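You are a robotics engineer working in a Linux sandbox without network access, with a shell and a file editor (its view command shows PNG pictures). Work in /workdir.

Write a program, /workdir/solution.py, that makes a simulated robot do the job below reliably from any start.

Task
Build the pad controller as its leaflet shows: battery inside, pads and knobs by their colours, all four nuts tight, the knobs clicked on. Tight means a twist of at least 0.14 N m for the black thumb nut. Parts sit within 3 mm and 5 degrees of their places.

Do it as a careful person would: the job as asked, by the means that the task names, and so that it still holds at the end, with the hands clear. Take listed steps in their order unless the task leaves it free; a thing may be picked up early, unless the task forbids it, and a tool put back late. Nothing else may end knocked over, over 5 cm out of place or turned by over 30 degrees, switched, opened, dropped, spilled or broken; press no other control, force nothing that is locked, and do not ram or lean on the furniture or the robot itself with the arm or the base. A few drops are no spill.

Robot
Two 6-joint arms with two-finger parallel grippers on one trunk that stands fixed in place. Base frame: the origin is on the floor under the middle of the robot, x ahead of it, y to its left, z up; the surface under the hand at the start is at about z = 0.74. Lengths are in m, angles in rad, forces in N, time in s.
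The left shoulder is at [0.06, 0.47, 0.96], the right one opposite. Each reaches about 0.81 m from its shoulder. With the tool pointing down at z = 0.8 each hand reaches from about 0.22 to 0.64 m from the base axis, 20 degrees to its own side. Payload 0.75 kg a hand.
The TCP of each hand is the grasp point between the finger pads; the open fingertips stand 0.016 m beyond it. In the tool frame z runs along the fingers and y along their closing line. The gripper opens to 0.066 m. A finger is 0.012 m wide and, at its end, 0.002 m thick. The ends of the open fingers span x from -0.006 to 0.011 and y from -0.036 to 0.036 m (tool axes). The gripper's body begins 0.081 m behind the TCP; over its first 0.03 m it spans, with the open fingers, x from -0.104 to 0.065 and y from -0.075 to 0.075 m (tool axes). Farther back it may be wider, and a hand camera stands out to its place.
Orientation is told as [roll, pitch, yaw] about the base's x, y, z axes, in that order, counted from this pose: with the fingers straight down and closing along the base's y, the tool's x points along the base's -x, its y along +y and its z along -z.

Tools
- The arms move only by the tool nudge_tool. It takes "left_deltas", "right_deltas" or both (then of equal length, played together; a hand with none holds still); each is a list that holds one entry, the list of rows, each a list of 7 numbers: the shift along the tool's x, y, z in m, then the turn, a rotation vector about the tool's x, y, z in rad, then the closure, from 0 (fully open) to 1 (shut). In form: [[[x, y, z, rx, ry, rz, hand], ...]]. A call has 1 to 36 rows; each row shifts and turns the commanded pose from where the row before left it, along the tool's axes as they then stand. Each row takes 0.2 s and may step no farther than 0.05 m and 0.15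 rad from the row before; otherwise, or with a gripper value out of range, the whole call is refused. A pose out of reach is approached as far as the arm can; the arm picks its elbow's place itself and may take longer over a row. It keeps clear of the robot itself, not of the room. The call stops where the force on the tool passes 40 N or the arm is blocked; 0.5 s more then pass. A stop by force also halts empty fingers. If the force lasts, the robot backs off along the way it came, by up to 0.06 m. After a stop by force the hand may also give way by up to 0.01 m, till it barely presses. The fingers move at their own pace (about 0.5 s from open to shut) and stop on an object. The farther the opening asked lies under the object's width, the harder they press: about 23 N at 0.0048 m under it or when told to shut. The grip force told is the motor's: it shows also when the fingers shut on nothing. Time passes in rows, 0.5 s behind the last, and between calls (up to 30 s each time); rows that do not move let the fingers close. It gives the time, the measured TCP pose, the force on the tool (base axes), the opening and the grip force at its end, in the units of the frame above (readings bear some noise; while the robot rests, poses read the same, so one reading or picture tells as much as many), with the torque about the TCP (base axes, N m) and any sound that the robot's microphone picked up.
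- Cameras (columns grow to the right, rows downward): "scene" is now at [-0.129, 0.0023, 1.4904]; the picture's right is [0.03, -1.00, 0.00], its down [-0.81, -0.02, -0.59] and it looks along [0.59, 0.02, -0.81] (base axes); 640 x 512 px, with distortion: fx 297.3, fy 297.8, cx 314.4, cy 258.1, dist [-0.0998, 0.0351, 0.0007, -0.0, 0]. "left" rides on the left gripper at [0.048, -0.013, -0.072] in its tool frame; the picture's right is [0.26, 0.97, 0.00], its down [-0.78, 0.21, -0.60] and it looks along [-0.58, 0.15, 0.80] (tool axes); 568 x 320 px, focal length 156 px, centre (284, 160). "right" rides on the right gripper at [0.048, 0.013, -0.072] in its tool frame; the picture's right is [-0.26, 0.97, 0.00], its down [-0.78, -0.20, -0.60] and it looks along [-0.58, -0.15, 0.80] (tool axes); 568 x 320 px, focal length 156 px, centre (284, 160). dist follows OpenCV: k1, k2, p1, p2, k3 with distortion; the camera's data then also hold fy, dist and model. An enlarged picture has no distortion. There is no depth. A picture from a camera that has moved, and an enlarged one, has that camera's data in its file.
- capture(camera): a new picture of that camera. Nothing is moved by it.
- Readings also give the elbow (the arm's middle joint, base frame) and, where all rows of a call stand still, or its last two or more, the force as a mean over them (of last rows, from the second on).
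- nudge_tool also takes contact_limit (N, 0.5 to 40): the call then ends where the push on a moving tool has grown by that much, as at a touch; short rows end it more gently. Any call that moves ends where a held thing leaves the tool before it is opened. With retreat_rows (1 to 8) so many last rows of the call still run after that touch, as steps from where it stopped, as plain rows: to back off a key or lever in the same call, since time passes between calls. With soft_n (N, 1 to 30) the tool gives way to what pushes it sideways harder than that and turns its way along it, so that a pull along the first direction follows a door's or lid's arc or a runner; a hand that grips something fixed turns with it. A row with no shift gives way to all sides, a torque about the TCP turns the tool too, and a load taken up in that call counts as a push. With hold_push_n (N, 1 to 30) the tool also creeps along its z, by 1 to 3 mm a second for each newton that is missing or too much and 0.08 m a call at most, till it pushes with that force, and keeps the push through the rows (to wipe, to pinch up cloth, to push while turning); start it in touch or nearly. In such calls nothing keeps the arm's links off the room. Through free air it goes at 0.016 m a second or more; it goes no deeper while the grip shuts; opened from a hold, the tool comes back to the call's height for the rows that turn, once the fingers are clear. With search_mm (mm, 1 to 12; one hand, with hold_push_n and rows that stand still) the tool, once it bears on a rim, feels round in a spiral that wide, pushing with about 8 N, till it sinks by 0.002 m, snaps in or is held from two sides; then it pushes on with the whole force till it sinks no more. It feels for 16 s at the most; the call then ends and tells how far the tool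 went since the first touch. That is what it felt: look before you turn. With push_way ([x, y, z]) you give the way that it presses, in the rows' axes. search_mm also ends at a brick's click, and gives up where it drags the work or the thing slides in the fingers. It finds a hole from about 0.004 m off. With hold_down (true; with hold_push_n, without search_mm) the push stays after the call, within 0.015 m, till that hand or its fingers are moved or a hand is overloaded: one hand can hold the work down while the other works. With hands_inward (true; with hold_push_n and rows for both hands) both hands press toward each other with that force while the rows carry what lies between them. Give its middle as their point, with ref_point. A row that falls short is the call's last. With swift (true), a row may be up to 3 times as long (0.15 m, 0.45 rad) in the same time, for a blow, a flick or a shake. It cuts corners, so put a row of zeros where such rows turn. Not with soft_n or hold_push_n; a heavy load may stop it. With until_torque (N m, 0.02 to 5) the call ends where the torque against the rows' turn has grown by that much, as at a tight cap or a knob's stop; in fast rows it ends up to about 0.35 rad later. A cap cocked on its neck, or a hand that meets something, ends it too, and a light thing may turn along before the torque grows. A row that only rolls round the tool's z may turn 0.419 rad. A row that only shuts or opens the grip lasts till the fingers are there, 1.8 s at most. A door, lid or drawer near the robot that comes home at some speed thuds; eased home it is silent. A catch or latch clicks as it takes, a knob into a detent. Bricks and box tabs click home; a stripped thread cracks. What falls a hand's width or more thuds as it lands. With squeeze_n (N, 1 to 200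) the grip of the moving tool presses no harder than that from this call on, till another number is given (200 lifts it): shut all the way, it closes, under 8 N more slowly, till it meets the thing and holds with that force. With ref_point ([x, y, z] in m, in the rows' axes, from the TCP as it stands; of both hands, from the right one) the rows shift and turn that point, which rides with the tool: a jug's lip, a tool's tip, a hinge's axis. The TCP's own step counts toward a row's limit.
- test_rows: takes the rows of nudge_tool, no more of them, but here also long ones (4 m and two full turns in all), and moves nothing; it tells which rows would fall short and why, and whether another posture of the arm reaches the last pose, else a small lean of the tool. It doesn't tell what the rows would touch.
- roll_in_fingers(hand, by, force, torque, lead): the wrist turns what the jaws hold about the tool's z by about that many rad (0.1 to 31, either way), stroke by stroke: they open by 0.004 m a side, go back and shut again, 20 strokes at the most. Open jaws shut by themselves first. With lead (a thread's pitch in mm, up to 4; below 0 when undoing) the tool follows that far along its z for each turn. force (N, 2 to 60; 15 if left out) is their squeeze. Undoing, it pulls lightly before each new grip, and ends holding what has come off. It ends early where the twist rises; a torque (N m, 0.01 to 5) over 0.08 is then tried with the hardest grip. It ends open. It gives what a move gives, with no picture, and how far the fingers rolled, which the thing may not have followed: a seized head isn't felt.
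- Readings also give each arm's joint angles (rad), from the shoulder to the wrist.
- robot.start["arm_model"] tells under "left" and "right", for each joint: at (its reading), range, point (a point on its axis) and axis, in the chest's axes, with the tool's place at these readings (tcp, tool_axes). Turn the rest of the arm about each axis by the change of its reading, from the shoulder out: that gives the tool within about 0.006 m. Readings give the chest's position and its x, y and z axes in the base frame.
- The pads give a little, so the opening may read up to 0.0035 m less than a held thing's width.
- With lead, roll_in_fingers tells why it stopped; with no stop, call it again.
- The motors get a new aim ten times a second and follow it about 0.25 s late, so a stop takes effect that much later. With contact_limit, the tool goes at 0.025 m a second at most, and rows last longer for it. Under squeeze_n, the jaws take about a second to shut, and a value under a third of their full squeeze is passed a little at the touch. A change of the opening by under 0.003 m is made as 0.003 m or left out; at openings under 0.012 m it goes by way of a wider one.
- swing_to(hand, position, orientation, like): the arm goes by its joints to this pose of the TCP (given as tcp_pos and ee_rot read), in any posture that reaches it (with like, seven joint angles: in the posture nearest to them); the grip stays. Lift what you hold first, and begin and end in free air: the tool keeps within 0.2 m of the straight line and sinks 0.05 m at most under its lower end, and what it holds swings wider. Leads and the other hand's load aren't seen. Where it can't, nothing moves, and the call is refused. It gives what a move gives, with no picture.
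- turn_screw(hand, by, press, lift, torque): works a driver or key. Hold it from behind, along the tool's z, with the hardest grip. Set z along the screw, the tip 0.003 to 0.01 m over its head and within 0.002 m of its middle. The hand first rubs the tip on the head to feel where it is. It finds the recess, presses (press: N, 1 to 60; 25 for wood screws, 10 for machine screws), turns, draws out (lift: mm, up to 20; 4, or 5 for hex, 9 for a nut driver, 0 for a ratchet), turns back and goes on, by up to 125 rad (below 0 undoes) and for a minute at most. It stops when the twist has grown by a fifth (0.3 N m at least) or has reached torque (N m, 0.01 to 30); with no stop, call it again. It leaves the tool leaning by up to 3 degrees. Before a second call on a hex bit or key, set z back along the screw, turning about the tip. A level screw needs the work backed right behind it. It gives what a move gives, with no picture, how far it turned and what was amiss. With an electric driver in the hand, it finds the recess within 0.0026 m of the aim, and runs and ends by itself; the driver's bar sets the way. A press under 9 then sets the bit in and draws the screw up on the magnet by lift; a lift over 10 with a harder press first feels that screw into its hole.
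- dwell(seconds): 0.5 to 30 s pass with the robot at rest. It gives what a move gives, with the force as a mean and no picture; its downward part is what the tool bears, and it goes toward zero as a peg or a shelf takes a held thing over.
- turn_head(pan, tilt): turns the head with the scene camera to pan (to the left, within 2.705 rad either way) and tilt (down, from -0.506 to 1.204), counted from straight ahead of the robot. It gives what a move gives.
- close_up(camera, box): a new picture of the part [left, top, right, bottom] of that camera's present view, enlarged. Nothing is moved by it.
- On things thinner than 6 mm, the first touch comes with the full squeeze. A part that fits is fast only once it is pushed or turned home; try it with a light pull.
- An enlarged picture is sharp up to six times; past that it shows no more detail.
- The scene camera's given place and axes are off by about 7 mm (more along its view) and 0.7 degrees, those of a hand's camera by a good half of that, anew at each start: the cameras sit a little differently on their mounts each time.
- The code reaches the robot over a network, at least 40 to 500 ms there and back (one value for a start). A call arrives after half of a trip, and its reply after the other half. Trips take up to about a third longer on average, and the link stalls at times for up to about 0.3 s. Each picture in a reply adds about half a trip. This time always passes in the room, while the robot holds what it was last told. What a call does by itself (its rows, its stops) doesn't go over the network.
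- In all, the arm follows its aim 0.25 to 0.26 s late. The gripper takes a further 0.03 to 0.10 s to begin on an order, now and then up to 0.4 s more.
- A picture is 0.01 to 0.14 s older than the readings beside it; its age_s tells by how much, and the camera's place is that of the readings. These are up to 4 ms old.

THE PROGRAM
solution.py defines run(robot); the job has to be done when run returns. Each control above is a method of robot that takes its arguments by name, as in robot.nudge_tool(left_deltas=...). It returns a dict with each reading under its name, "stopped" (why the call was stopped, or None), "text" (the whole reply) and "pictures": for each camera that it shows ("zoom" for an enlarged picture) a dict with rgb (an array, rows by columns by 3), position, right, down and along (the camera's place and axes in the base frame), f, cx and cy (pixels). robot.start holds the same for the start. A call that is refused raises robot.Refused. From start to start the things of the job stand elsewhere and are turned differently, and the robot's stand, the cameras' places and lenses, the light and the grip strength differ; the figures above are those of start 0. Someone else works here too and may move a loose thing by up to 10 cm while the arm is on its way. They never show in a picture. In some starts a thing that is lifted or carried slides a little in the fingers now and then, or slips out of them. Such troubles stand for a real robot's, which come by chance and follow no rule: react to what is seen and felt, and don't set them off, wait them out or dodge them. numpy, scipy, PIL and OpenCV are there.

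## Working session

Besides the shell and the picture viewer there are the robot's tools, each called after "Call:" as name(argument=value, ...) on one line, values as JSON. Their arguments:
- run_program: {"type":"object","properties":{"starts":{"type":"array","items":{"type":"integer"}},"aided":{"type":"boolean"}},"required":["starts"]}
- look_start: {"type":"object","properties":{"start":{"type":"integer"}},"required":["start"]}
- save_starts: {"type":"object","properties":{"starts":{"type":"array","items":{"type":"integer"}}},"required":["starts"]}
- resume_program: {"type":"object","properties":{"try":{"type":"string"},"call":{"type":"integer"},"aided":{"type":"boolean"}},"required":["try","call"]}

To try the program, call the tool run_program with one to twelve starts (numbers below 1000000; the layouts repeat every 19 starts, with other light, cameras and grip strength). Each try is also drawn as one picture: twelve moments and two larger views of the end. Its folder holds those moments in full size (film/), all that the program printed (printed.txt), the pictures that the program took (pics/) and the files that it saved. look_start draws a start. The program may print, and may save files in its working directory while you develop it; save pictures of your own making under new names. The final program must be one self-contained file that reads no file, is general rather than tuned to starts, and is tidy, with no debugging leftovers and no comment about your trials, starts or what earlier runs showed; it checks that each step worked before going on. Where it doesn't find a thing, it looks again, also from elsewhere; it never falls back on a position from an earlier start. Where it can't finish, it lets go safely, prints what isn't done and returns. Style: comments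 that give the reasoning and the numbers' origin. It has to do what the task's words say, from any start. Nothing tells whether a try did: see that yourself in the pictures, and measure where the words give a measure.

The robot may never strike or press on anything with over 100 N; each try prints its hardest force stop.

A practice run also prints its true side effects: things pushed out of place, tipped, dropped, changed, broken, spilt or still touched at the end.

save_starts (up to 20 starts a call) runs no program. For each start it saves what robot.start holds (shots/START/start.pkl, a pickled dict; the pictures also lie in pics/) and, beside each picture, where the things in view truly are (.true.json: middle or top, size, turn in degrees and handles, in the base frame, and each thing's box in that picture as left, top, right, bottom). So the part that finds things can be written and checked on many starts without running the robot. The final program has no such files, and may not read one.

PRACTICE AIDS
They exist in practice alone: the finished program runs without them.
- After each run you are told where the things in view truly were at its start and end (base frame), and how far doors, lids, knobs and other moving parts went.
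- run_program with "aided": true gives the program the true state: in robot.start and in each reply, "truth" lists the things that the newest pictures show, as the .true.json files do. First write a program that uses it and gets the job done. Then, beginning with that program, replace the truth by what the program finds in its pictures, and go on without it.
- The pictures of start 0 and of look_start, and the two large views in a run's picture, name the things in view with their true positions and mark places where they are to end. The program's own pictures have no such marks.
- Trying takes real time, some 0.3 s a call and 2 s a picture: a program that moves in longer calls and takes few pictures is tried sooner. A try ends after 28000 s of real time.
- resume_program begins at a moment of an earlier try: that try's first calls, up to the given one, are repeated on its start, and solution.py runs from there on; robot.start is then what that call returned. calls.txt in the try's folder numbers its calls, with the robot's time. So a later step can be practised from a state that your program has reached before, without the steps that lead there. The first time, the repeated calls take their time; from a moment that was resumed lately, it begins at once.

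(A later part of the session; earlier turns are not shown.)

```bash
cd /workdir; cat dev/src/60_arm.py dev/src/70_bench.py
```

```text
# ---------------------------------------------------------------------------------------------
# An arm: where its tool truly is, how to get it somewhere despite soft joints, and its camera.
# ---------------------------------------------------------------------------------------------

# Links and joint ranges as robot.start['arm_model'] gives them; the upper arm is cranked.
UPPER_ARM, FOREARM, HAND, CRANK = 0.30585, 0.3, 0.1998, 0.19595
# The ranges are narrowed to leave room for corrections; a straight elbow could make none.
LOWEST = np.array([-1.9, -1.2, CRANK + 0.3, -1.4, 0.45, -2.85])
HIGHEST = np.array([1.9, 1.15, 2.8, 1.4, 2.1, 2.85])
STIFFNESS = np.array([200, 450, 400, 150, 110, 30])  # N m per rad, from pressing on the bench
DOWNWARD = np.diag([-1.0, 1, -1])
WIDEST = 0.066
TIP = np.array([4, 0, 16]) * MM  # the middle of the fingers' ends, which lies off the roll axis


class Trouble(Exception):
    """A step didn't go as planned. The job lets go, looks again and plans anew."""


def finger_shape(gap):
    """The fingers' last 40 mm, measured on the hand camera's pictures."""
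    shape = Shape(0.8)
    for side in (-1, 1):
        shape.prism(rectangle(32.3, 15.6, 0.6, side * (gap / 2 / MM + 11.7)), -24, 16, 'black',
                    rectangle(10, 1.7, 4, side * (gap / 2 / MM + 0.8)), show='top side', crease=0)
    return shape


def hand_shape(gap):
    """The fingers at their full length, for what they hide."""
    shape = Shape()
    for side in (-1, 1):
        shape.prism(rectangle(52, 30, -2, side * (gap / 2 / MM + 21)), -59, 16,
                    top=rectangle(10, 1.7, 4, side * (gap / 2 / MM + 0.8)))
    return shape


class Arm:
    def __init__(self, robot, side):
        self.robot, self.side = robot, side
        self.shoulder, self.sign = SHOULDERS[side], 1 if side == 'right' else -1
        self.camera = Camera(robot, side, robot.start)
        # Joint zeros, bending at shoulder and elbow, the arm's base as the head sees it, camera mount.
        self.errors = Estimate(np.concatenate([
            np.array([0.9, 0.7, 0.7, 2, 2, 2, 0.4, 0.4]) * DEG, np.sqrt(np.diag(spread([12, 12, 5], 0.15))),
            np.sqrt(np.diag(spread(3.5, 0.35)))]))
        self.closure = 0.0
        self.read(robot.start)
        self.mount = inverse(self.forward(self.joints)) @ self.camera.start_pose
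        self.aim = self.joints  # where the joints would be if nothing were in the way
        self.lean = np.zeros(6)  # -1 to 1: against which side of its friction each joint is driven

    def read(self, reply):
        roll, pitch, yaw = reply[f'{self.side}_ee_rot']
        told = pose(rot_z(yaw) @ rot_y(pitch) @ rot_x(roll) @ DOWNWARD, reply[f'{self.side}_tcp_pos'])
        self.joints = self.backward(told)  # finer than the joint readings themselves
        self.gap = reply[f'{self.side}_finger_gap']
        self.force = np.array(reply[f'{self.side}_contact_force'])
        self.torque = np.array(reply[f'{self.side}_torque'])
        return reply

    def forward(self, q):
        waist = rot_z(self.sign * q[0])
        forearm = waist @ rot_y(q[1] + q[2])
        hand = forearm @ rot_z(self.sign * q[3]) @ rot_y(q[4]) @ rot_z(self.sign * q[5])
        return pose(hand, self.shoulder + UPPER_ARM * (waist @ rot_y(q[1] + CRANK))[:, 2]
                    + FOREARM * forearm[:, 2] + HAND * hand[:, 2])

    def backward(self, tools):
        """The elbow-up joints for any array of tool poses; out of reach, the elbow is all but straight."""
        along = tools[..., :3, 2]
        wrist = tools[..., :3, 3] - HAND * along - self.shoulder
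        outward = unit(wrist * [1, 1, 0])
        cosine = (dot(wrist, wrist) - UPPER_ARM ** 2 - FOREARM ** 2) / (2 * UPPER_ARM * FOREARM)
        bend = np.arccos(np.clip(cosine, -1, 0.995))
        lift = (np.arctan2(dot(wrist, outward), wrist[..., 2])
                - np.arctan2(FOREARM * np.sin(bend), UPPER_ARM + FOREARM * np.cos(bend)))
        forearm = outward * np.sin(lift + bend)[..., None] + UP * np.cos(lift + bend)[..., None]
        sideways = cross(UP, outward)
        return np.stack([
            self.sign * np.arctan2(outward[..., 1], outward[..., 0]), lift - CRANK, bend + CRANK,
            self.sign * np.arctan2(dot(along, sideways), dot(along, cross(sideways, forearm))),
            np.arccos(np.clip(dot(along, forearm), -1, 1)),
            self.sign * np.arctan2(dot(tools[..., :3, 1], forearm), -dot(tools[..., :3, 0], forearm))], -1)

    def misreading(self, q, errors):
        return errors[:6] + self.load(q) * [0, errors[6], errors[7], 0, 0, 0]

    @staticmethod
    def load(q):
        """The arm's own weight on shoulder and elbow, as shares of that at full stretch."""
        load = np.zeros_like(q)
        load[..., 2] = np.sin(q[..., 1] + q[..., 2])
        load[..., 1] = 0.52 * np.sin(q[..., 1] + CRANK) + 0.48 * load[..., 2]
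        return load

    def base(self, errors):
        return moved(pose(at=self.shoulder), errors[8:14]) @ pose(at=-self.shoulder)

    def tool_at(self, q, errors=None):
        errors = self.errors.value if errors is None else errors
        return self.base(errors) @ self.forward(q + self.misreading(q, errors))

    def joints_for(self, tools):
        """The joint readings at which the tool truly has these poses."""
        q = self.backward(inverse(self.base(self.errors.value)) @ tools)
        return q - self.misreading(q - self.misreading(q, self.errors.value), self.errors.value)

    def room(self, tools):
        """How far (rad) the joints stay inside their ranges; below zero a pose is out of reach."""
        q = self.joints_for(tools)
        return np.minimum(q - LOWEST, HIGHEST - q).min(-1)

    @property
    def tool(self):
        return self.tool_at(self.joints)

    def eye_in_hand(self, errors):
        return moved(self.mount, errors[14:])

    def eye(self, errors):
        return self.tool_at(self.joints, errors) @ self.eye_in_hand(errors)

    def view(self, points):
        return self.camera.view(self.eye(self.errors.value), points)

    @property
    def cover(self):
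        return hand_shape(self.gap), self.tool, 0.7 * MM

    def command_for(self, q):
        """The pose to ask for so that the joints come to rest at q.

        Each joint sags under the arm's weight and trails by its friction; both were measured by
        driving the joints to and fro.
        """
        load = self.load(q)
        sag = load * [0, 0.025, 0.0077, 0, 0, 0]
        friction = np.abs(load) * [0, 0.018, 0.0075, 0, 0, 0] + [0.0027, 0, 0, 0.0025, 0.0033, 0.0023]
        return self.forward(q - sag + self.lean * friction)

    def follow(self, path, learn=1.0, **options):
        """Go through a list of joint readings, one each 0.2 s.

        The share `learn` of what the joints then fall short of is added to later moves. In touch
        with something that must be none, since it would only press harder.
        """
        rows, command = [], self.command_for(self.aim)
        for q in path:
            self.lean = np.clip(self.lean + (q - self.aim) / 0.0008, -1, 1)
            self.aim, last, command = q, command, self.command_for(q)
            whole = twist_between(last, command)
            pieces = 1 + int(max(norm(whole[:3]) / 0.049, norm(whole[3:]) / 0.149))  # a row's limits
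            stops = [moved(last, whole * k / pieces) for k in range(pieces + 1)]
            rows += [twist_between(a, b).tolist() for a, b in zip(stops, stops[1:])]
        reply = self.send(rows, **options)
        self.aim = self.aim + learn * (self.joints - self.aim)
        return reply

    def send(self, rows, **options):
        for first in range(0, len(rows), 36):
            deltas = {f'{self.side}_deltas': [[[*row, self.closure] for row in rows[first:first + 36]]]}
            reply = self.read(self.robot.nudge_tool(**deltas, **options))
            if reply['stopped']:
                self.aim, self.lean = self.joints, np.zeros(6)
                raise Trouble(f"the {self.side} arm was stopped: {reply['stopped']}")
        return reply

    def roll(self, angle, **options):
        """Turn the last joint alone, which may go faster than the others."""
        count = 1 + int(abs(angle) / 0.415)
        self.aim = self.aim + [0, 0, 0, 0, 0, self.sign * angle]
        return self.send([[0, 0, 0, 0, 0, float(angle) / count]] * count, **options)

    def push(self, force):
        """Aim so far past where the joints are that their springs press straight down with this force."""
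        rise = np.array([self.forward(self.joints + step)[2, 3] for step in 1e-5 * np.eye(6)])
        torques = -force * (rise - self.forward(self.joints)[2, 3]) / 1e-5
        return self.follow(np.linspace(self.aim, self.joints + torques / STIFFNESS, 4)[1:], learn=0)

    def line(self, a, b, speed=0.15):
        """Joints along a straight line between two tool poses, setting off and arriving gently."""
        qa, qb = self.joints_for(a), self.joints_for(b)
        count = 1 + int(max(norm(b[:3, 3] - a[:3, 3]) / (0.2 * speed), np.abs(qb - qa)[3:].max() / 0.1))
        share = np.arange(1, count + 1)[:, None] / count
        share = (share + share * share * (3 - 2 * share)) / 2
        tools = a + share[:, None] * (b - a)
        tools[:, :3, 2] = unit(tools[:, :3, 2])
        path = self.joints_for(tools)
        path[:, 5:] = qa[5] + share * (qb[5] - qa[5])  # the roll can't pass its stop
        return list(path)

    def move(self, *goals, speed=0.15, **options):
        stops = [self.tool_at(self.aim), *goals]
        return self.follow([q for a, b in zip(stops, goals) for q in self.line(a, b, speed)], **options)

    def settle(self, goal, tolerance, points=(TIP,), least=1):
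        """Go to a pose and correct until the tool's `points` are there; height matters less.

        Each move lands some 0.7 mm off by chance, so the corrections are averaged.
        """
        for count in range(1, 8):
            self.move(goal, speed=0.06, learn=max(1 / count, 0.35) if least > 1 or count > 1 else 0.7)
            miss = norm((apply(self.tool, points) - apply(goal, points)) * [1, 1, 0.3]).max()
            if miss < tolerance and count >= least:
                break
        return miss

    def open_to(self, gap):
        """Takes effect with the next move."""
        self.closure = float(np.clip(1 - gap / WIDEST, 0, 1))

    def fingers_to(self, gap, **options):
        self.open_to(gap)
        return self.send([[0] * 6], **options)

    def learn_fingers(self):
        """Find where the camera sits from where it sees the fingers."""
        frame = level(rectangle(0.03, self.gap + 0.03), TIP[2])
        view = self.camera.view(self.eye_in_hand(self.errors.value), frame)
        noise = spread(0.1, 0.3)
        found = fit(view, finger_shape(self.gap), pose(), self.errors.doubt(self.eye_in_hand, pose()) + 9 * noise,
                    budget=8000)
        return found.support > 0.7 and self.errors.learn(self.eye_in_hand, pose(), found, noise)

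    def learn_joints(self, shape, at):
        """Find how the joints misread from how the camera sees a thing that the head has located."""
        view = self.view(apply(self.tool, WIDE_FRAME))
        noise = spread(0.6, 0.15)
        doubt = self.errors.doubt(self.eye, at) + 9 * noise
        found = fit(view, shape, at, doubt, [self.cover], 8000)
        for share in (0.25, 0.06):
            if found.support < 0.8:
                found = fit(view, shape, found.at, share * doubt, [self.cover], 8000)
        return found.support > 0.6 and self.errors.learn(self.eye, at, found, noise)


WIDE_FRAME = np.array([[50, -100, 20], [50, 100, 20], [-60, 0, 16]]) * MM  # all but the fingers' roots


# ---------------------------------------------------------------------------------------------
# What is where, as the head camera sees it. The head stays still, so its frame is the world's.
# ---------------------------------------------------------------------------------------------

class Slot:
    """A part's place in the case, with heights (mm) of its underside.

    It sits at `z`, first meets something at `entry` and is taken down by hand to `let_go`, or to
    no more than `enough` over that.
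    """

    def __init__(self, kind, spot, z, entry, let_go, enough):
        self.kind, self.enough = kind, enough * MM
        self.entry, self.let_go = (entry - z) * MM, (let_go - z) * MM
        self.at = pose(at=np.array([*spot, z]) * MM)
        self.filled = None  # the pose in the case of the part that was seen to sit here
        self.done = False  # a nut has also to be tight, and a knob to have clicked


BOARD_TOP, PLATE_TOP = POST_TOP + BOARD_THICKNESS, WALL_TOP + PLATE_THICKNESS
STAND_TOP = TABLE + 0.018


def leaflet():
    """Pads slide down their domes alone. The plate drops the last bit: the pads leave the fingers no room."""
    return ([Slot(BATTERY, (0, 0), FLOOR_TOP, BAY_TOP, FLOOR_TOP, 1.3),
             Slot(BOARD, (0, 0), POST_TOP, STUD_TOP, POST_TOP, 3)]
            + [Slot(PADS[colour], spot, BOARD_TOP, BOARD_TOP + 6, BOARD_TOP, 3)
               for colour, spot in zip(PAD_COLOURS, SWITCHES)]
            + [Slot(PLATE, (0, 0), WALL_TOP, STUD_TOP, STUD_TOP - 4, 2.5)]
            + [Slot(NUT, spot, PLATE_TOP, STUD_TOP, STUD_TOP - 6, 2) for spot in STUDS]
            + [Slot(KNOBS[colour], spot, PLATE_TOP + 1, BOARD_TOP + 19.6, BOARD_TOP + 15, 2)
               for colour, spot in zip(KNOB_COLOURS, SHAFTS)])


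class Bench:
    def __init__(self, robot):
        robot.turn_head(pan=0, tilt=0.88)  # puts the kit in the middle of the picture
        self.head = Camera(robot, 'scene', robot.capture(camera='scene'))
        self.errors = Estimate(np.sqrt(np.diag(spread([6, 6, 12], 0.6))))
        self.slots = leaflet()
        self.case, self.loose = None, []
        self.ground = self.clutter = np.zeros(PLAN_SIZE, bool)

    def eye(self, errors):
        return moved(self.head.start_pose, errors)

    def view(self, points, margin=0.0):
        return self.head.view(self.eye(self.errors.value), framed(points, margin))

    @property
    def parts(self):
        return [self.case, *self.loose]

    def fill(self, slot, at):
        """Note that a part sits at this pose in the case, or with None that it doesn't.

        The parts have some play, so the case goes by the edges of its topmost large part alone.
        """
        slot.filled = at
        layers = [(CASE, pose())] + [(other.kind, other.filled) for other in self.slots if other.filled is not None]
        top = [kind for kind, _ in layers if kind.large][-1]
        self.case.shape = Shape(top.shape.spacing)
        for kind, where in layers:
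            self.case.shape.add(kind.shape, where, kind is top)

    def locate(self, plan, kind, shape, guess):
        """A large part's pose near a guess, from a close-up of it, or None."""
        tilt = 0.3 if kind is CASE else 6
        doubt = self.errors.doubt(self.eye, guess) + spread([3, 3, 0.5], [tilt, tilt, 3])
        ray = np.append(unit(apply(inverse(guess), plan.eye)), np.zeros(3))
        doubt += np.outer(ray, ray) * (0.002 if kind is CASE else 0.02) ** 2
        view = self.view(apply(guess, kind.corners), 0.012)
        found = fit(view, shape, guess, doubt, budget=5000)
        guesses = [found.at]
        if kind is CASE:
            guesses = [plan.gold_end_first(found.at)] if self.slots[1].filled is None else guesses
        found = fit(view, shape, guesses[0], spread(1.5, 0.7))
        return found if found.support > 0.62 else None

    def find_large(self, plan, kind, known):
        """Look where the part was, then wherever the plan shows something like it."""
        shape, top, offset = kind.shape, kind, pose()
        if kind is CASE and known:
            shape = known.shape
            for slot in self.slots:
                if slot.kind.large and slot.filled is not None:
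                    top, offset = slot.kind, slot.at
        height = TABLE + offset[2, 3] if kind is CASE else STAND_TOP
        elsewhere = (guess @ inverse(offset) for guess in plan.large_guesses(top, height))
        for guess in itertools.chain([known.at] if known else [], elsewhere):
            found = self.locate(plan, kind, shape, guess)
            if found:
                return found
        return None

    def level_head(self, plan):
        """The case and the plate on its stand lie level at known heights: that sets the camera right."""
        for kind, z in ((CASE, TABLE), (PLATE, STAND_TOP)):
            found = self.find_large(plan, kind, None)
            if found:
                self.errors.learn(self.eye, upright(*found.at[:2, 3], z, yaw_of(found.at)), found,
                                  spread([100, 100, 0.3], [0.05, 0.05, 30]))
        for view in plan.views:
            view.at = self.eye(self.errors.value)
        return Plan(plan.views)

    def survey(self):
        plan = Plan([self.view(level(rectangle(0.64, 0.42, 0.52, y), TABLE)) for y in (0.36, -0.36, 0)])
        if self.case is None:
            plan = self.level_head(plan)
        found = self.find_large(plan, CASE, self.case)
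        if not found:
            raise Trouble('the case is not to be seen')
        self.case = self.case or Part(CASE, found.at)
        self.case.at = found.at
        wanted = [slot.kind for slot in self.slots if slot.filled is None]
        before, self.loose = {part.kind: part for part in self.loose}, []
        for kind in (kind for kind in wanted if kind.large):
            found = self.find_large(plan, kind, before.get(kind))
            if found:
                self.loose.append(Part(kind, found.at))
        for part in plan.small_parts([kind for kind in wanted if not kind.large], self.parts):
            if part.kind in wanted:
                wanted.remove(part.kind)
                self.loose.append(part)
        self.map_ground(plan)

    def map_ground(self, plan):
        """Sort the bench into ground, which is free but for the kit's parts, and other people's things."""
        bare = plan.bare(self.parts)
        top = paint(np.zeros(PLAN_SIZE, np.uint8), PLAN_POINTS[bare], 1) > 0
        sheets = [part for part in self.loose if part.kind.large]
        standing = [part for part in self.parts if part not in sheets]
        ground = np.uint8(bare | plan.blot(standing, 7 * MM))
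        self.ground = top & (cv2.morphologyEx(ground, cv2.MORPH_CLOSE, disc(5 * MM)) > 0)
        self.clutter = top & ~self.ground & ~plan.blot(sheets, 4 * MM)

    def heights(self, without, margin):
        """The plan of how high things reach, widened by a margin."""
        heights = np.float32(TABLE + 0.02 * self.clutter)  # stands and piano keys are no higher
        solids = [apply(part.at, corners) for part in self.parts if part is not without
                  for corners in part.shape.solids]
        for corners in sorted(solids, key=lambda corners: corners[:, 2].max()):
            paint(heights, corners, corners[:, 2].max())
        return cv2.dilate(heights, disc(margin))
```

```bash
cd /workdir; cat dev/src/75_planning.py
```

```text
# ---------------------------------------------------------------------------------------------
# Planning. Pointing straight down, the hands don't reach the case where it stands, and they share
# only a small patch of the bench. So the case is first brought nearer, hands may lean, and a part
# that one hand can't take all the way is set down where the other can.
# ---------------------------------------------------------------------------------------------

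UPRIGHT_REACH, LEANING_REACH = 0.578, 0.66  # from a shoulder, with the elbow still well bent
LEANS = np.array([0, 10, -10, 20, -20, 28, -28, 36, -36]) * DEG


class Grip:
    """A way to hold a part: the fingertips meet at `spot` (mm) and lean about their closing line."""

    def __init__(self, spot, yaw, lean, width, cost=0.0, centred=False):
        pinch = (TIP - [0, 0, 4 * MM]) * [not centred, 1, 1]
        self.tool = pose(rot_z(yaw * DEG) @ rot_y(lean) @ DOWNWARD, np.array(spot) * MM) @ pose(at=-pinch)
        self.tool[2, 3] += (4 * np.cos(lean) + 5 * abs(np.sin(lean)) - 4) * MM  # the tips' corners go no lower
        self.lean, self.width = lean, width * MM
        self.cost = cost + (lean / (30 * DEG)) ** 2


def grips_of(kind):
    """Places as (spot, yaw, width, cost); the cost grows with the lever that the weight gets."""
    if kind is CASE:
        places = [((x, side * 70.6, 22), 0, 2.8, abs(x) / 60) for side in (-1, 1) for x in (-50, -25, 0, 25, 50)]
        places += [((side * 98.6, y, 22), 90, 2.8, 0.3 + abs(y) / 60) for side in (-1, 1) for y in (-25, 0, 25)]
    elif kind is BOARD:
        places = [((x, 45, 6.6), 0, 12.3, abs(x) / 30) for x in (-29, 0, 29)] + [((0, 45, 6.6), 90, 12.3, 1.5)]
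    elif kind is PLATE:
        places = [((x, -20, 2), 0, 15, 0.2) for x in (-18, 18)] + [((x, 2, 2), 90, 7, abs(x) / 50) for x in (-36, 0, 36)]
    else:
        places = [((0, 0, {'battery': 10, 'pad': 9, 'nut': 9, 'knob': 7.5}[kind.name]), 0, kind.size[1] / MM, 0)]
    return [Grip(spot, yaw + more, lean, width, cost, centred=kind is NUT and lean == 0)
            for spot, yaw, width, cost in places for more in ((0, 180) if kind.turns == 1 else (0,)) for lean in LEANS]


def outline_points(outline, spacing):
    return np.vstack([np.linspace(a, b, 1 + int(norm(b - a) / spacing), endpoint=False)
                      for a, b in zip(outline, np.roll(outline, -1, 0))])


def hand_points(gap, spacing=4 * MM):
    """Points all round the fingers, and round the gripper's body as the task gives it."""
    rings = [level(rectangle(0.169, 0.15, -0.0195), -0.078), level(rectangle(0.04, 0.07, 0.048), -0.066)]
    for corners in hand_shape(gap).solids:
        rings += [corners[4:] + share * (corners[:4] - corners[4:]) for share in (0, 0.05, 0.1, 0.16, 0.25, 0.4, 0.6)]
    return np.vstack([outline_points(ring, spacing) for ring in rings])


def depth_in(heights, tools, points):
    """How deep the deepest of the points is in the things on the bench, for each tool pose."""
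    spots = points @ np.swapaxes(tools[..., :3, :3], -1, -2) + tools[..., None, :3, 3]
    return (heights[cells(spots)] - spots[..., 2]).max(-1)


class Move:
    """One hand takes a part, whose pose counts as `start`, and puts it at `goal`."""

    def __init__(self, cost, arm, grip, start, goal):
        self.cost, self.arm, self.grip, self.start, self.goal = cost, arm, grip, start, goal


class Planner:
    def __init__(self, bench, arms):
        self.bench, self.arms = bench, arms

    @staticmethod
    def strain(arm, kind, grips, at, heights=None, spare=0.0):
        """The cost of holding a part at `at`, by (..., variant, grip); infinite where it can't be."""
        tools = (at[..., None, :, :] @ kind.variants)[..., None, :, :] @ np.array([grip.tool for grip in grips])
        room = np.minimum(arm.room(tools), arm.room(raised(tools, 0.045)) + 0.03)
        cost = np.where(room > 0, ramp(room, 0.3, 0) ** 2 + [grip.cost / 2 for grip in grips], np.inf)
        if heights is not None:
            for k, grip in enumerate(grips):
                depth = depth_in(heights, tools[:, k], hand_points(grip.width + 2 * spare))
                cost[:, k] += np.where(depth > 0, 3 + depth / MM, 0)
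            # The camera should be on the side where there is more of a large thing to see.
            cost -= 2 * dot(tools[..., :3, 0], at[:3, 3] - tools[..., :3, 3]) * kind.large
        return cost, tools

    def ends(self, arm, part, grips, goal, into_case):
        heights = self.bench.heights(part, 1.5 * MM)
        first, first_tools = self.strain(arm, part.kind, grips, part.at, heights, PICK_SPARE)
        last, last_tools = self.strain(arm, part.kind, grips, goal, heights if into_case and part.kind is not PLATE else None,
                                       RELEASE_SPARE)
        if into_case:
            last += 0.5 - 5 * dot(last_tools[..., :3, 0], self.bench.case.at[:3, 3] - goal[:3, 3])
            if part.kind.round:  # nuts are turned and knobs pushed along the fingers
                last[:, [grip.lean != 0 for grip in grips]] = np.inf
        return first, last, arm.joints_for(first_tools)[..., 5], arm.joints_for(last_tools)[..., 5]

    def direct(self, part, goal, into_case):
        """The best way to take a part to its goal in one go, or None."""
        grips, moves = grips_of(part.kind), []
        for arm in self.arms:
            first, last, first_roll, last_roll = self.ends(arm, part, grips, goal, into_case)
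            cost = first[:, None] + last + 0.05 * np.abs(first_roll[:, None] - last_roll)
            i, j, k = np.unravel_index(cost.argmin(), cost.shape)
            variants = part.kind.variants
            moves.append(Move(cost[i, j, k], arm, grips[k], part.at @ variants[i], goal @ variants[j]))
        best = min(moves, key=lambda move: move.cost)
        return best if np.isfinite(best.cost) else None

    def free_poses(self, part, reserved):
        """Poses on the bench at which the part has room, and how much more room than it needs."""
        free = np.uint8(self.bench.ground & (self.bench.heights(part, 0) < TABLE + MM))
        for corners in reserved:
            paint(free, corners, 0)
        clearance = cv2.distanceTransform(free, cv2.DIST_L2, 3) * CELL
        step = 0.02 if part.kind.turns > 1 else 0.025
        yaws = np.arange(0, 360 / part.kind.turns, 30) * DEG
        poses = np.array([upright(x, y, TABLE, yaw) for x in np.arange(0.28, 0.62, step)
                          for y in np.arange(-0.4, 0.4, step) for yaw in yaws])
        spare = clearance[cells(footprints(poses, part.kind))].min(-1) - (0.008 if part.kind.large else 0.016)
        return poses[spare > 0], spare[spare > 0]

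    def by_way_of(self, part, goal, into_case, reserved=()):
        """The best move to a free place from which one more move gets the part to its goal."""
        case = self.bench.case
        unseen = [] if part is case else [np.vstack([case.corners, case.corners + [0.04, 0, 0]])]
        poses, spare = self.free_poses(part, [*reserved, *unseen])
        grips = grips_of(part.kind)
        there, onward = np.full((2, len(poses)), np.inf)
        for arm in self.arms:
            first, last = (cost.min(0) for cost in self.ends(arm, part, grips, goal, into_case)[:2])
            for k in np.flatnonzero(np.isfinite(np.minimum(first, last))):
                cost = self.strain(arm, part.kind, grips[k:k + 1], poses)[0].min((1, 2), initial=np.inf)
                there, onward = np.minimum(there, first[k] + cost), np.minimum(onward, cost + last[k])
        way = norm(poses[:, :3, 3] - part.at[:3, 3]) + norm(poses[:, :3, 3] - goal[:3, 3])
        cost = there + onward + way + 0.7 * ramp(spare, 0.02, 0)
        if not np.isfinite(cost).any():
            return None
        move = self.direct(part, poses[cost.argmin()], False)
        move.cost = cost.min()
        return move

    def next_move(self, part, goal, into_case):
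        """The move to make now, and whether it ends at the goal."""
        direct = self.direct(part, goal, into_case)
        if direct and direct.cost < 3.5:
            return direct, True
        detour = self.by_way_of(part, goal, into_case)
        if not direct and not detour:
            raise Trouble(f'no hand can get the {part.kind} to its place')
        if direct and (not detour or direct.cost < detour.cost + 1.5):
            return direct, True
        return detour, False

    def stretch(self, points):
        """How far points are from each shoulder, over the ground."""
        return np.array([norm((points - apply(arm.base(arm.errors.value), arm.shoulder))[..., :2]) for arm in self.arms])

    def in_the_way(self, case_poses, part):
        local = (part.middle - case_poses[..., None, :3, 3]) @ case_poses[..., :3, :3]
        beyond = norm(np.maximum(np.abs(local[..., 0, :2]) - CASE.size[:2] / 2, 0))
        return beyond < norm(part.kind.size[:2]) / 2 + 0.014

    def awkwardness(self, poses, leeway=0.0):
        """For poses of the case, roughly how many hand-overs the rest of the job would take."""
        cost = np.zeros(len(poses))
        for slot in (slot for slot in self.bench.slots if slot.filled is None):
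            spot = slot.at[:3, 3] + [0, 0.045 * (slot.kind is BOARD), 0]
            over = self.stretch(poses[:, :3, :3] @ spot + poses[:, :3, 3])
            over -= UPRIGHT_REACH if slot.kind.round else LEANING_REACH - 0.03 * slot.kind.large
            cost += np.where(over.min(0) > leeway, np.inf, 0.3 * ramp(over.min(0), -0.03, 0))
            places = [part.middle for part in self.bench.loose if part.kind.name == slot.kind.name]
            if places:
                nearer = self.stretch(np.mean(places, 0)).argmin()
                cost += (4 if slot.kind.large else 0.6) * ramp(over[nearer], -0.04, 0.01)
        return cost

    def working_place(self):
        """Where to put the case so that every step is in reach and little has to be cleared."""
        case = self.bench.case
        poses = np.array([upright(x, y, TABLE, yaw) for x in np.arange(0.32, 0.54, 0.01)
                          for y in np.arange(-0.24, 0.2, 0.015) for yaw in np.arange(0, 360, 10) * DEG])
        cost = self.awkwardness(poses)
        poses, cost = poses[np.isfinite(cost)], cost[np.isfinite(cost)]
        clearance = cv2.distanceTransform(np.uint8(self.bench.ground), cv2.DIST_L2, 3) * CELL
        spare = clearance[cells(footprints(poses, CASE))].min(-1)
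        cost += np.where(spare > 0.006, ramp(spare, 0.03, 0), np.inf)
        cost += sum(0.8 * self.in_the_way(poses, part) for part in self.bench.loose if not part.kind.large)
        cost += 0.6 * np.abs(wrap(np.arctan2(poses[:, 1, 0], poses[:, 0, 0]) - yaw_of(case.at)))
        cost += 3 * norm(poses[:, :3, 3] - case.at[:3, 3])
        for part, offset in [(case, pose())] + [(part, slot.at) for slot in self.bench.slots
                                                for part in self.bench.loose if part.kind is slot.kind and part.kind.large]:
            best = np.argsort(cost)[:600]
            poses, cost = poses[best], cost[best]
            grips, carry = grips_of(part.kind), np.full(len(poses), 6.0)
            for arm in self.arms:
                first = self.strain(arm, part.kind, grips, part.at)[0]
                carry = np.minimum(carry, (first + self.strain(arm, part.kind, grips, poses @ offset)[0]).min((1, 2)))
            cost += carry
        if not np.isfinite(cost).any():
            raise Trouble('there is no room for the case within reach')
        return poses[cost.argmin()]


def footprints(poses, kind):
    grid = np.array([[x, y, 0] for x in np.linspace(-0.5, 0.5, 3 + 10 * kind.large)
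                     for y in np.linspace(-0.5, 0.5, 3 + 6 * kind.large)]) * kind.size
    return grid @ np.swapaxes(poses[:, :3, :3], 1, 2) + poses[:, None, :3, 3]


PICK_SPARE, RELEASE_SPARE = 4.5 * MM, 2.2 * MM  # between each open finger and the part
```

```bash
cd /workdir; cat dev/src/80_job.py
```

```text
# ---------------------------------------------------------------------------------------------
# The job.
# ---------------------------------------------------------------------------------------------

PECKS = np.vstack([[0, 0], circle(2.6)[[0, 12, 4, 16, 8, 20]], circle(5)[[0, 12, 6, 18, 3, 15, 9, 21]]]) * MM


class Job:
    def __init__(self, robot):
        self.robot = robot
        self.arms = [Arm(robot, side) for side in SHOULDERS]
        self.bench = Bench(robot)
        self.planner = Planner(self.bench, self.arms)
        self.load = self.held = self.origin = None  # a part in a hand, its pose there and where it lay

    # Getting about

    @staticmethod
    def rest_of(arm):
        return pose(DOWNWARD, arm.shoulder + [0.3, 0, 0.04])  # outside the head's view of the kit

    def park(self, arms):
        for arm in arms:
            if norm(arm.tool[:3, 3] - self.rest_of(arm)[:3, 3]) > 0.04:
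                self.travel(arm, self.rest_of(arm))

    def travel(self, arm, goal):
        """Up, across and down, no higher than it takes to clear what lies between."""
        points = hand_points(max(arm.gap, (1 - arm.closure) * WIDEST), 0.012)
        if self.load:
            points = np.vstack([points, footprints(self.held[None], self.load.kind)[0]])
        start = arm.tool
        tools = np.array([start] + [arm.tool_at(q) for q in arm.line(start, goal, 0.06)])
        needed = tools[:, 2, 3] + depth_in(self.bench.heights(self.load, 0.009), tools, points)
        height = needed.max() + (0.011 if self.load else 0.02)
        first, last = (raised(end, max(0, height - end[2, 3])) for end in (start, goal))
        arm.move(first, first, last, last, goal, speed=0.14 if self.load else 0.19)

    # Looking

    def calibrate(self, arm):
        """Look at the own fingers, then at the nearest sheet with the wrist turned all ways."""
        for gap in (0.04, 0.02):
            arm.fingers_to(gap)
            arm.learn_fingers()
        sheets = [part for part in self.bench.loose if part.kind.large] or [self.bench.case]
        part = min(sheets, key=lambda part: norm(part.middle - arm.shoulder))
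        outward = unit((part.middle - arm.shoulder) * [1, 1, 0])
        facing, learnt = rot_z(np.arctan2(outward[1], outward[0])), 0
        for roll, lean, side in ((0, 10, 0), (1.2, 0, 15), (2.4, 20, -10), (0.3, 30, -10), (-1.2, 0, -15),
                                 (-2.4, 15, 10), (-0.3, -10, 10)):
            for more in range(0, 40, 4):
                turn = facing @ rot_y(-(lean + more / 2) * DEG) @ rot_x(side * DEG) @ rot_z(roll) @ DOWNWARD
                at = part.middle - turn @ [0.02, 0, 0.1 if learnt else 0.14] - outward * more * 2.5 * MM
                if arm.room(pose(turn, at)) > 0.05:
                    break
            else:
                continue
            arm.open_to(WIDEST)
            self.travel(arm, pose(turn, at))
            if np.trace(arm.errors.doubt(arm.eye_in_hand, pose(at=TIP))[:3, :3]) > (0.5 * MM) ** 2:
                arm.learn_fingers()
            learnt += arm.learn_joints(part.shape, part.at)
        self.park([arm])
        if learnt < 3:
            raise Trouble(f"the {arm.side} hand's camera didn't find the {part.kind}")

    def covers(self, arm, but=None):
        near = [part for part in self.bench.parts if part is not but and part is not self.load
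                and norm(part.middle - arm.tool[:3, 3]) < 0.08 + part.kind.size[0]]
        carried = [(self.load.shape, arm.tool @ self.held, MM)] if self.load and but is not self.load else []
        return [arm.cover, *carried, *((part.shape, part.at, MM) for part in near)]

    def view_of(self, arm, kind, at):
        return arm.view(apply(arm.tool, WIDE_FRAME) if kind.large else framed(apply(at, kind.corners), 0.012))

    def sight(self, arm, part):
        """Measure with the hand's camera where a resting part is."""
        guess = part.at
        if abs(guess[2, 3] - TABLE) < 0.005 and tilt_of(guess) < 4 * DEG and part.kind not in (BOARD, PLATE):
            guess = upright(*guess[:2, 3], TABLE, yaw_of(guess))
        noise = level_spread(guess, [3, 3, 0.5], [0.2, 0.2, 0 if part.kind.round else 1.5 if part.kind.large else 4])
        found = fit(self.view_of(arm, part.kind, guess), part.shape, guess, noise + arm.errors.doubt(arm.eye, guess),
                    self.covers(arm, part), 4000)
        if found.support < 0.58:
            raise Trouble(f'the {part.kind} is not where it was')
        part.at = found.tempered

    def sight_load(self, arm):
        """Measure how the part sits in the fingers: as before, unless a slide explains the picture better."""
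        kind, guess = self.load.kind, arm.tool @ self.held
        view, to_part, best = self.view_of(arm, kind, guess), adjoint(inverse(self.held) @ pose(at=TIP)), Fit(guess)
        for doubt in (spread([0.8, 0.2, 0.3], [0.4, 0.5, 0.5]), spread([2, 0.3, 2], [1.5, 4, 1.5]),
                      spread([4, 0.5, 4], [4, 12, 4])):
            found = fit(view, self.load.shape, guess, to_part @ doubt @ to_part.T, [arm.cover], 6000)
            if found.support > best.support + 0.08:
                best = found
            if best.support > 0.88:
                break
        if best.support < 0.58:
            raise Trouble(f'the {kind} is not in the fingers as it should be')
        self.load.at = best.tempered
        self.held = inverse(arm.tool) @ best.tempered

    def vantage(self, arm, hover):
        """A pose near `hover` from which the camera sees most of the case past the sheet in the hand."""
        def vagueness(tool):
            view = arm.camera.imagine(tool @ arm.eye_in_hand(arm.errors.value))
            covers = [(arm.cover[0], tool, 3 * MM), (Shape().prism(rectangle(200, 144), 0, 8), tool @ self.held, 0)]
            outline = Outline(view, case.shape, case.at, covers)
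            slope = np.einsum('ni,nij->nj', outline.normals, outline.flow)
            covariance = np.linalg.inv(slope.T @ slope * outline.length / 0.025 / max(outline.count, 1)
                                       + np.linalg.inv(spread([3, 3, 1], [0.3, 0.3, 1.5])))
            return np.sqrt(np.diag(covariance) @ [1, 1, 0, 0, 0, 0.1 ** 2]) + 0.004 * norm((tool - hover)[:3, 3])

        case = self.bench.case
        tools = [pose(at=rot_z(way) @ [shift, 0, 0]) @ hover for shift in (0, 0.06, 0.085, 0.11)
                 for way in np.arange(0, 360 if shift else 1, 30) * DEG]
        return min((tool for tool in tools if arm.room(tool) > -0.05), key=vagueness, default=hover)

    def is_seated(self, arm, part, home):
        """Look whether a part sits at `home`. If it sits askew, note how."""
        kind = part.kind
        view, covers = self.view_of(arm, kind, home), self.covers(arm, part)[:1 if kind.large else None]
        doubts = ((spread([2, 2, 1], [0.4, 0.4, 1.5]), spread([3, 3, 6], [3, 3, 2])) if kind.large else
                  (spread([0.6, 0.6, 0.3], [0.3, 0.3, 1.5]), spread(3, [6, 6, 6 * (not kind.round)])))
        found = fit(view, kind.shape, home, doubts[0], covers, 4000)
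        if found.support < 0.88:
            askew = fit(view, kind.shape, raised(home, 0.004), doubts[1], covers, 8000)
            found = askew if askew.support > found.support + 0.1 else found
        if found.support < 0.6:
            raise Trouble(f'the {kind} is not at its place')
        part.at = found.tempered
        miss = apply(inverse(home) @ part.at, kind.corners) - kind.corners
        return miss[:, 2].max() < 2.5 * MM and (kind.large or norm(miss[:4, :2].mean(0)) < 2.5 * MM)

    # Taking and putting

    def pick(self, part, move):
        arm, grip = move.arm, move.grip
        self.park(other for other in self.arms if other is not arm)
        part.at = move.start
        arm.open_to(WIDEST if part.kind.large else grip.width + 0.02)
        self.travel(arm, raised(part.at @ grip.tool, 0.04))
        self.sight(arm, part)
        goal = part.at @ grip.tool
        arm.open_to(max(0.013, grip.width + 2 * PICK_SPARE))
        arm.settle(raised(goal, 0.022 if part.kind is CASE else 0.016), 1.8 * MM)
        arm.settle(raised(goal, 0.004), 1.2 * MM)
        arm.move(goal, learn=0)
        arm.fingers_to(0)
        if not -4 * MM < arm.gap - grip.width < 3 * MM or arm.gap < MM:
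            raise Trouble(f'the fingers closed to {arm.gap / MM:.0f} mm on the {part.kind}')
        self.load, self.held, self.origin = part, inverse(arm.tool) @ part.at, part.at
        self.held[1, 3] -= apply(self.held @ grip.tool, TIP)[1]  # the fingers centre it
        arm.move(raised(goal, 0.02), speed=0.06)
        self.sight_load(arm)

    @staticmethod
    def lower(arm, goal):
        """Feel down to just under the goal, or till the tool lags; tells how far over the goal it is."""
        height = arm.tool_at(arm.aim)[2, 3] - goal[2, 3]
        while True:
            height = max(height - 2.5 * MM, -2 * MM)
            arm.move(raised(goal, height), learn=0)
            over = arm.tool[2, 3] - goal[2, 3]
            if over - height > 3 * MM or height <= -2 * MM:
                return over

    def seat(self, arm, goal, enough):
        """Lower the part; where it bears on a rim, peck round about till it sinks in."""
        over = self.lower(arm, goal)
        for spot in PECKS:
            if over < enough:
                break
            beside = pose(at=goal[:3, :2] @ spot * [1, 1, 0]) @ goal
            here = arm.tool_at(arm.aim)
            here[2, 3] = goal[2, 3] + over + 2.5 * MM
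            arm.move(here, raised(beside, over + 2.5 * MM), raised(beside, over), raised(beside, over - 3 * MM), learn=0)
            before, over = over, arm.tool[2, 3] - goal[2, 3]
            if before - over > 1.3 * MM:
                over = self.lower(arm, beside)
        return over

    def release(self, arm, spare=RELEASE_SPARE):
        """Stop pressing, open a little and go straight up."""
        self.load.at, self.load = arm.tool @ self.held, None
        arm.follow([arm.joints], learn=0)
        arm.fingers_to(max(0.013, arm.gap + 2 * spare + 2 * MM))
        arm.move(raised(arm.tool, 0.02), raised(arm.tool, 0.04), speed=0.06)
        arm.fingers_to(WIDEST)

    def tool_for(self, arm, at):
        goal = at @ inverse(self.held)
        if arm.room(goal) < -0.13:
            raise Trouble(f'the {self.load.kind} sits so in the fingers that its place is out of reach')
        return goal

    def set_down(self, arm, at):
        part = self.load
        self.travel(arm, raised(self.tool_for(arm, at), 0.012))
        self.sight_load(arm)
        goal = self.tool_for(arm, at)
        arm.settle(raised(goal, 0.004), 2 * MM)
        self.lower(arm, goal)
        self.release(arm, PICK_SPARE)
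        part.at = at
        self.sight(arm, part)

    def mount(self, arm, slot, at):
        """`at` is the slot's pose in the case, in the variant that suits the grip."""
        case, kind, part = self.bench.case, slot.kind, self.load
        hover = raised(self.tool_for(arm, case.at @ at), slot.entry + 0.012)
        if kind.large:
            self.travel(arm, self.vantage(arm, hover))
            self.sight(arm, case)
            self.travel(arm, hover)
        else:
            self.travel(arm, hover)
            self.sight(arm, case)
        self.sight_load(arm)
        goal = self.tool_for(arm, case.at @ at)
        arm.settle(raised(goal, slot.entry + 0.003), 0.9 * MM, apply(self.held, kind.corners[:4]), least=3)
        over = self.seat(arm, raised(goal, slot.let_go), slot.enough)
        if over > (slot.entry - slot.let_go + slot.enough) / 2:
            raise Trouble(f"the {kind} doesn't go in")
        if kind is NUT:
            self.start_nut(arm)
        elif kind.round:
            self.push_knob(arm, slot)
        self.release(arm)
        if not kind.large:
            self.sight(arm, case)
        if self.is_seated(arm, part, raised(case.at @ at, slot.let_go * (kind is NUT))):
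            self.bench.loose.remove(part)
            self.bench.fill(slot, at)
            if kind.large:
                case.at = part.at @ inverse(at)

    # The steps

    def bring(self, part, goal, slot=None):
        for _ in range(4):
            move, last = self.planner.next_move(part, goal, slot is not None)
            in_case = inverse(self.bench.case.at) @ move.goal
            self.pick(part, move)
            if last and slot:
                self.mount(move.arm, slot, in_case)
            else:
                self.set_down(move.arm, move.goal)
            if last and (not slot or slot.filled is not None):
                return
        raise Trouble(f'the {part.kind} gets no nearer to its place')

    def look_round(self):
        self.park(self.arms)
        self.bench.survey()

    def bring_case_near(self):
        bench, planner = self.bench, self.planner
        place = planner.working_place()
        lane = np.vstack([framed(apply(at, CASE.corners), 0.012) for at in (place, bench.case.at)])
        for part in list(bench.loose):
            if not part.kind.large and planner.in_the_way(place, part):
                slot = next(slot for slot in bench.slots if slot.kind is part.kind)
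                move = planner.by_way_of(part, place @ slot.at, False, [lane])
                if not move:
                    raise Trouble(f'there is no room to put the {part.kind} aside')
                self.pick(part, move)
                self.set_down(move.arm, move.goal)
        self.bring(bench.case, place)
        self.look_round()

    def part_for(self, slot):
        """Pair places and parts of one kind from right to left, so that few have to change hands."""
        def across(other):
            return (self.bench.case.at @ other.at)[1, 3]
        parts = sorted((part for part in self.bench.loose if part.kind is slot.kind), key=lambda part: part.at[1, 3])
        if not parts:
            raise Trouble(f'no {slot.kind} is to be seen')
        rank = sum(across(other) < across(slot) for other in self.bench.slots
                   if other.kind is slot.kind and other.filled is None)
        return parts[min(rank, len(parts) - 1)]

    def step(self, slot):
        if not np.isfinite(self.planner.awkwardness(self.bench.case.at[None], 0.012)[0]):
            self.bring_case_near()
        self.bring(self.part_for(slot), self.bench.case.at @ slot.at, slot)
        if slot.kind.large:
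            self.look_round()

    def recover(self):
        for arm in self.arms:
            if arm.closure == 1:
                self.load = None
                arm.fingers_to(arm.gap + 0.01)
        self.look_round()

    def prepare(self):
        for arm in self.arms:
            arm.move(self.rest_of(arm))
        self.bench.survey()
        for arm in self.arms:
            self.calibrate(arm)

    def build(self):
        for slot in self.bench.slots:
            for _ in range(2):
                if slot.filled is not None:
                    break
                try:
                    self.step(slot)
                except Trouble as trouble:
                    print(f'Trying again, as {trouble}.')
                    self.recover()
            if slot.filled is None:
                return


def run(robot):
    job = Job(robot)
    job.prepare()
    job.build()
```

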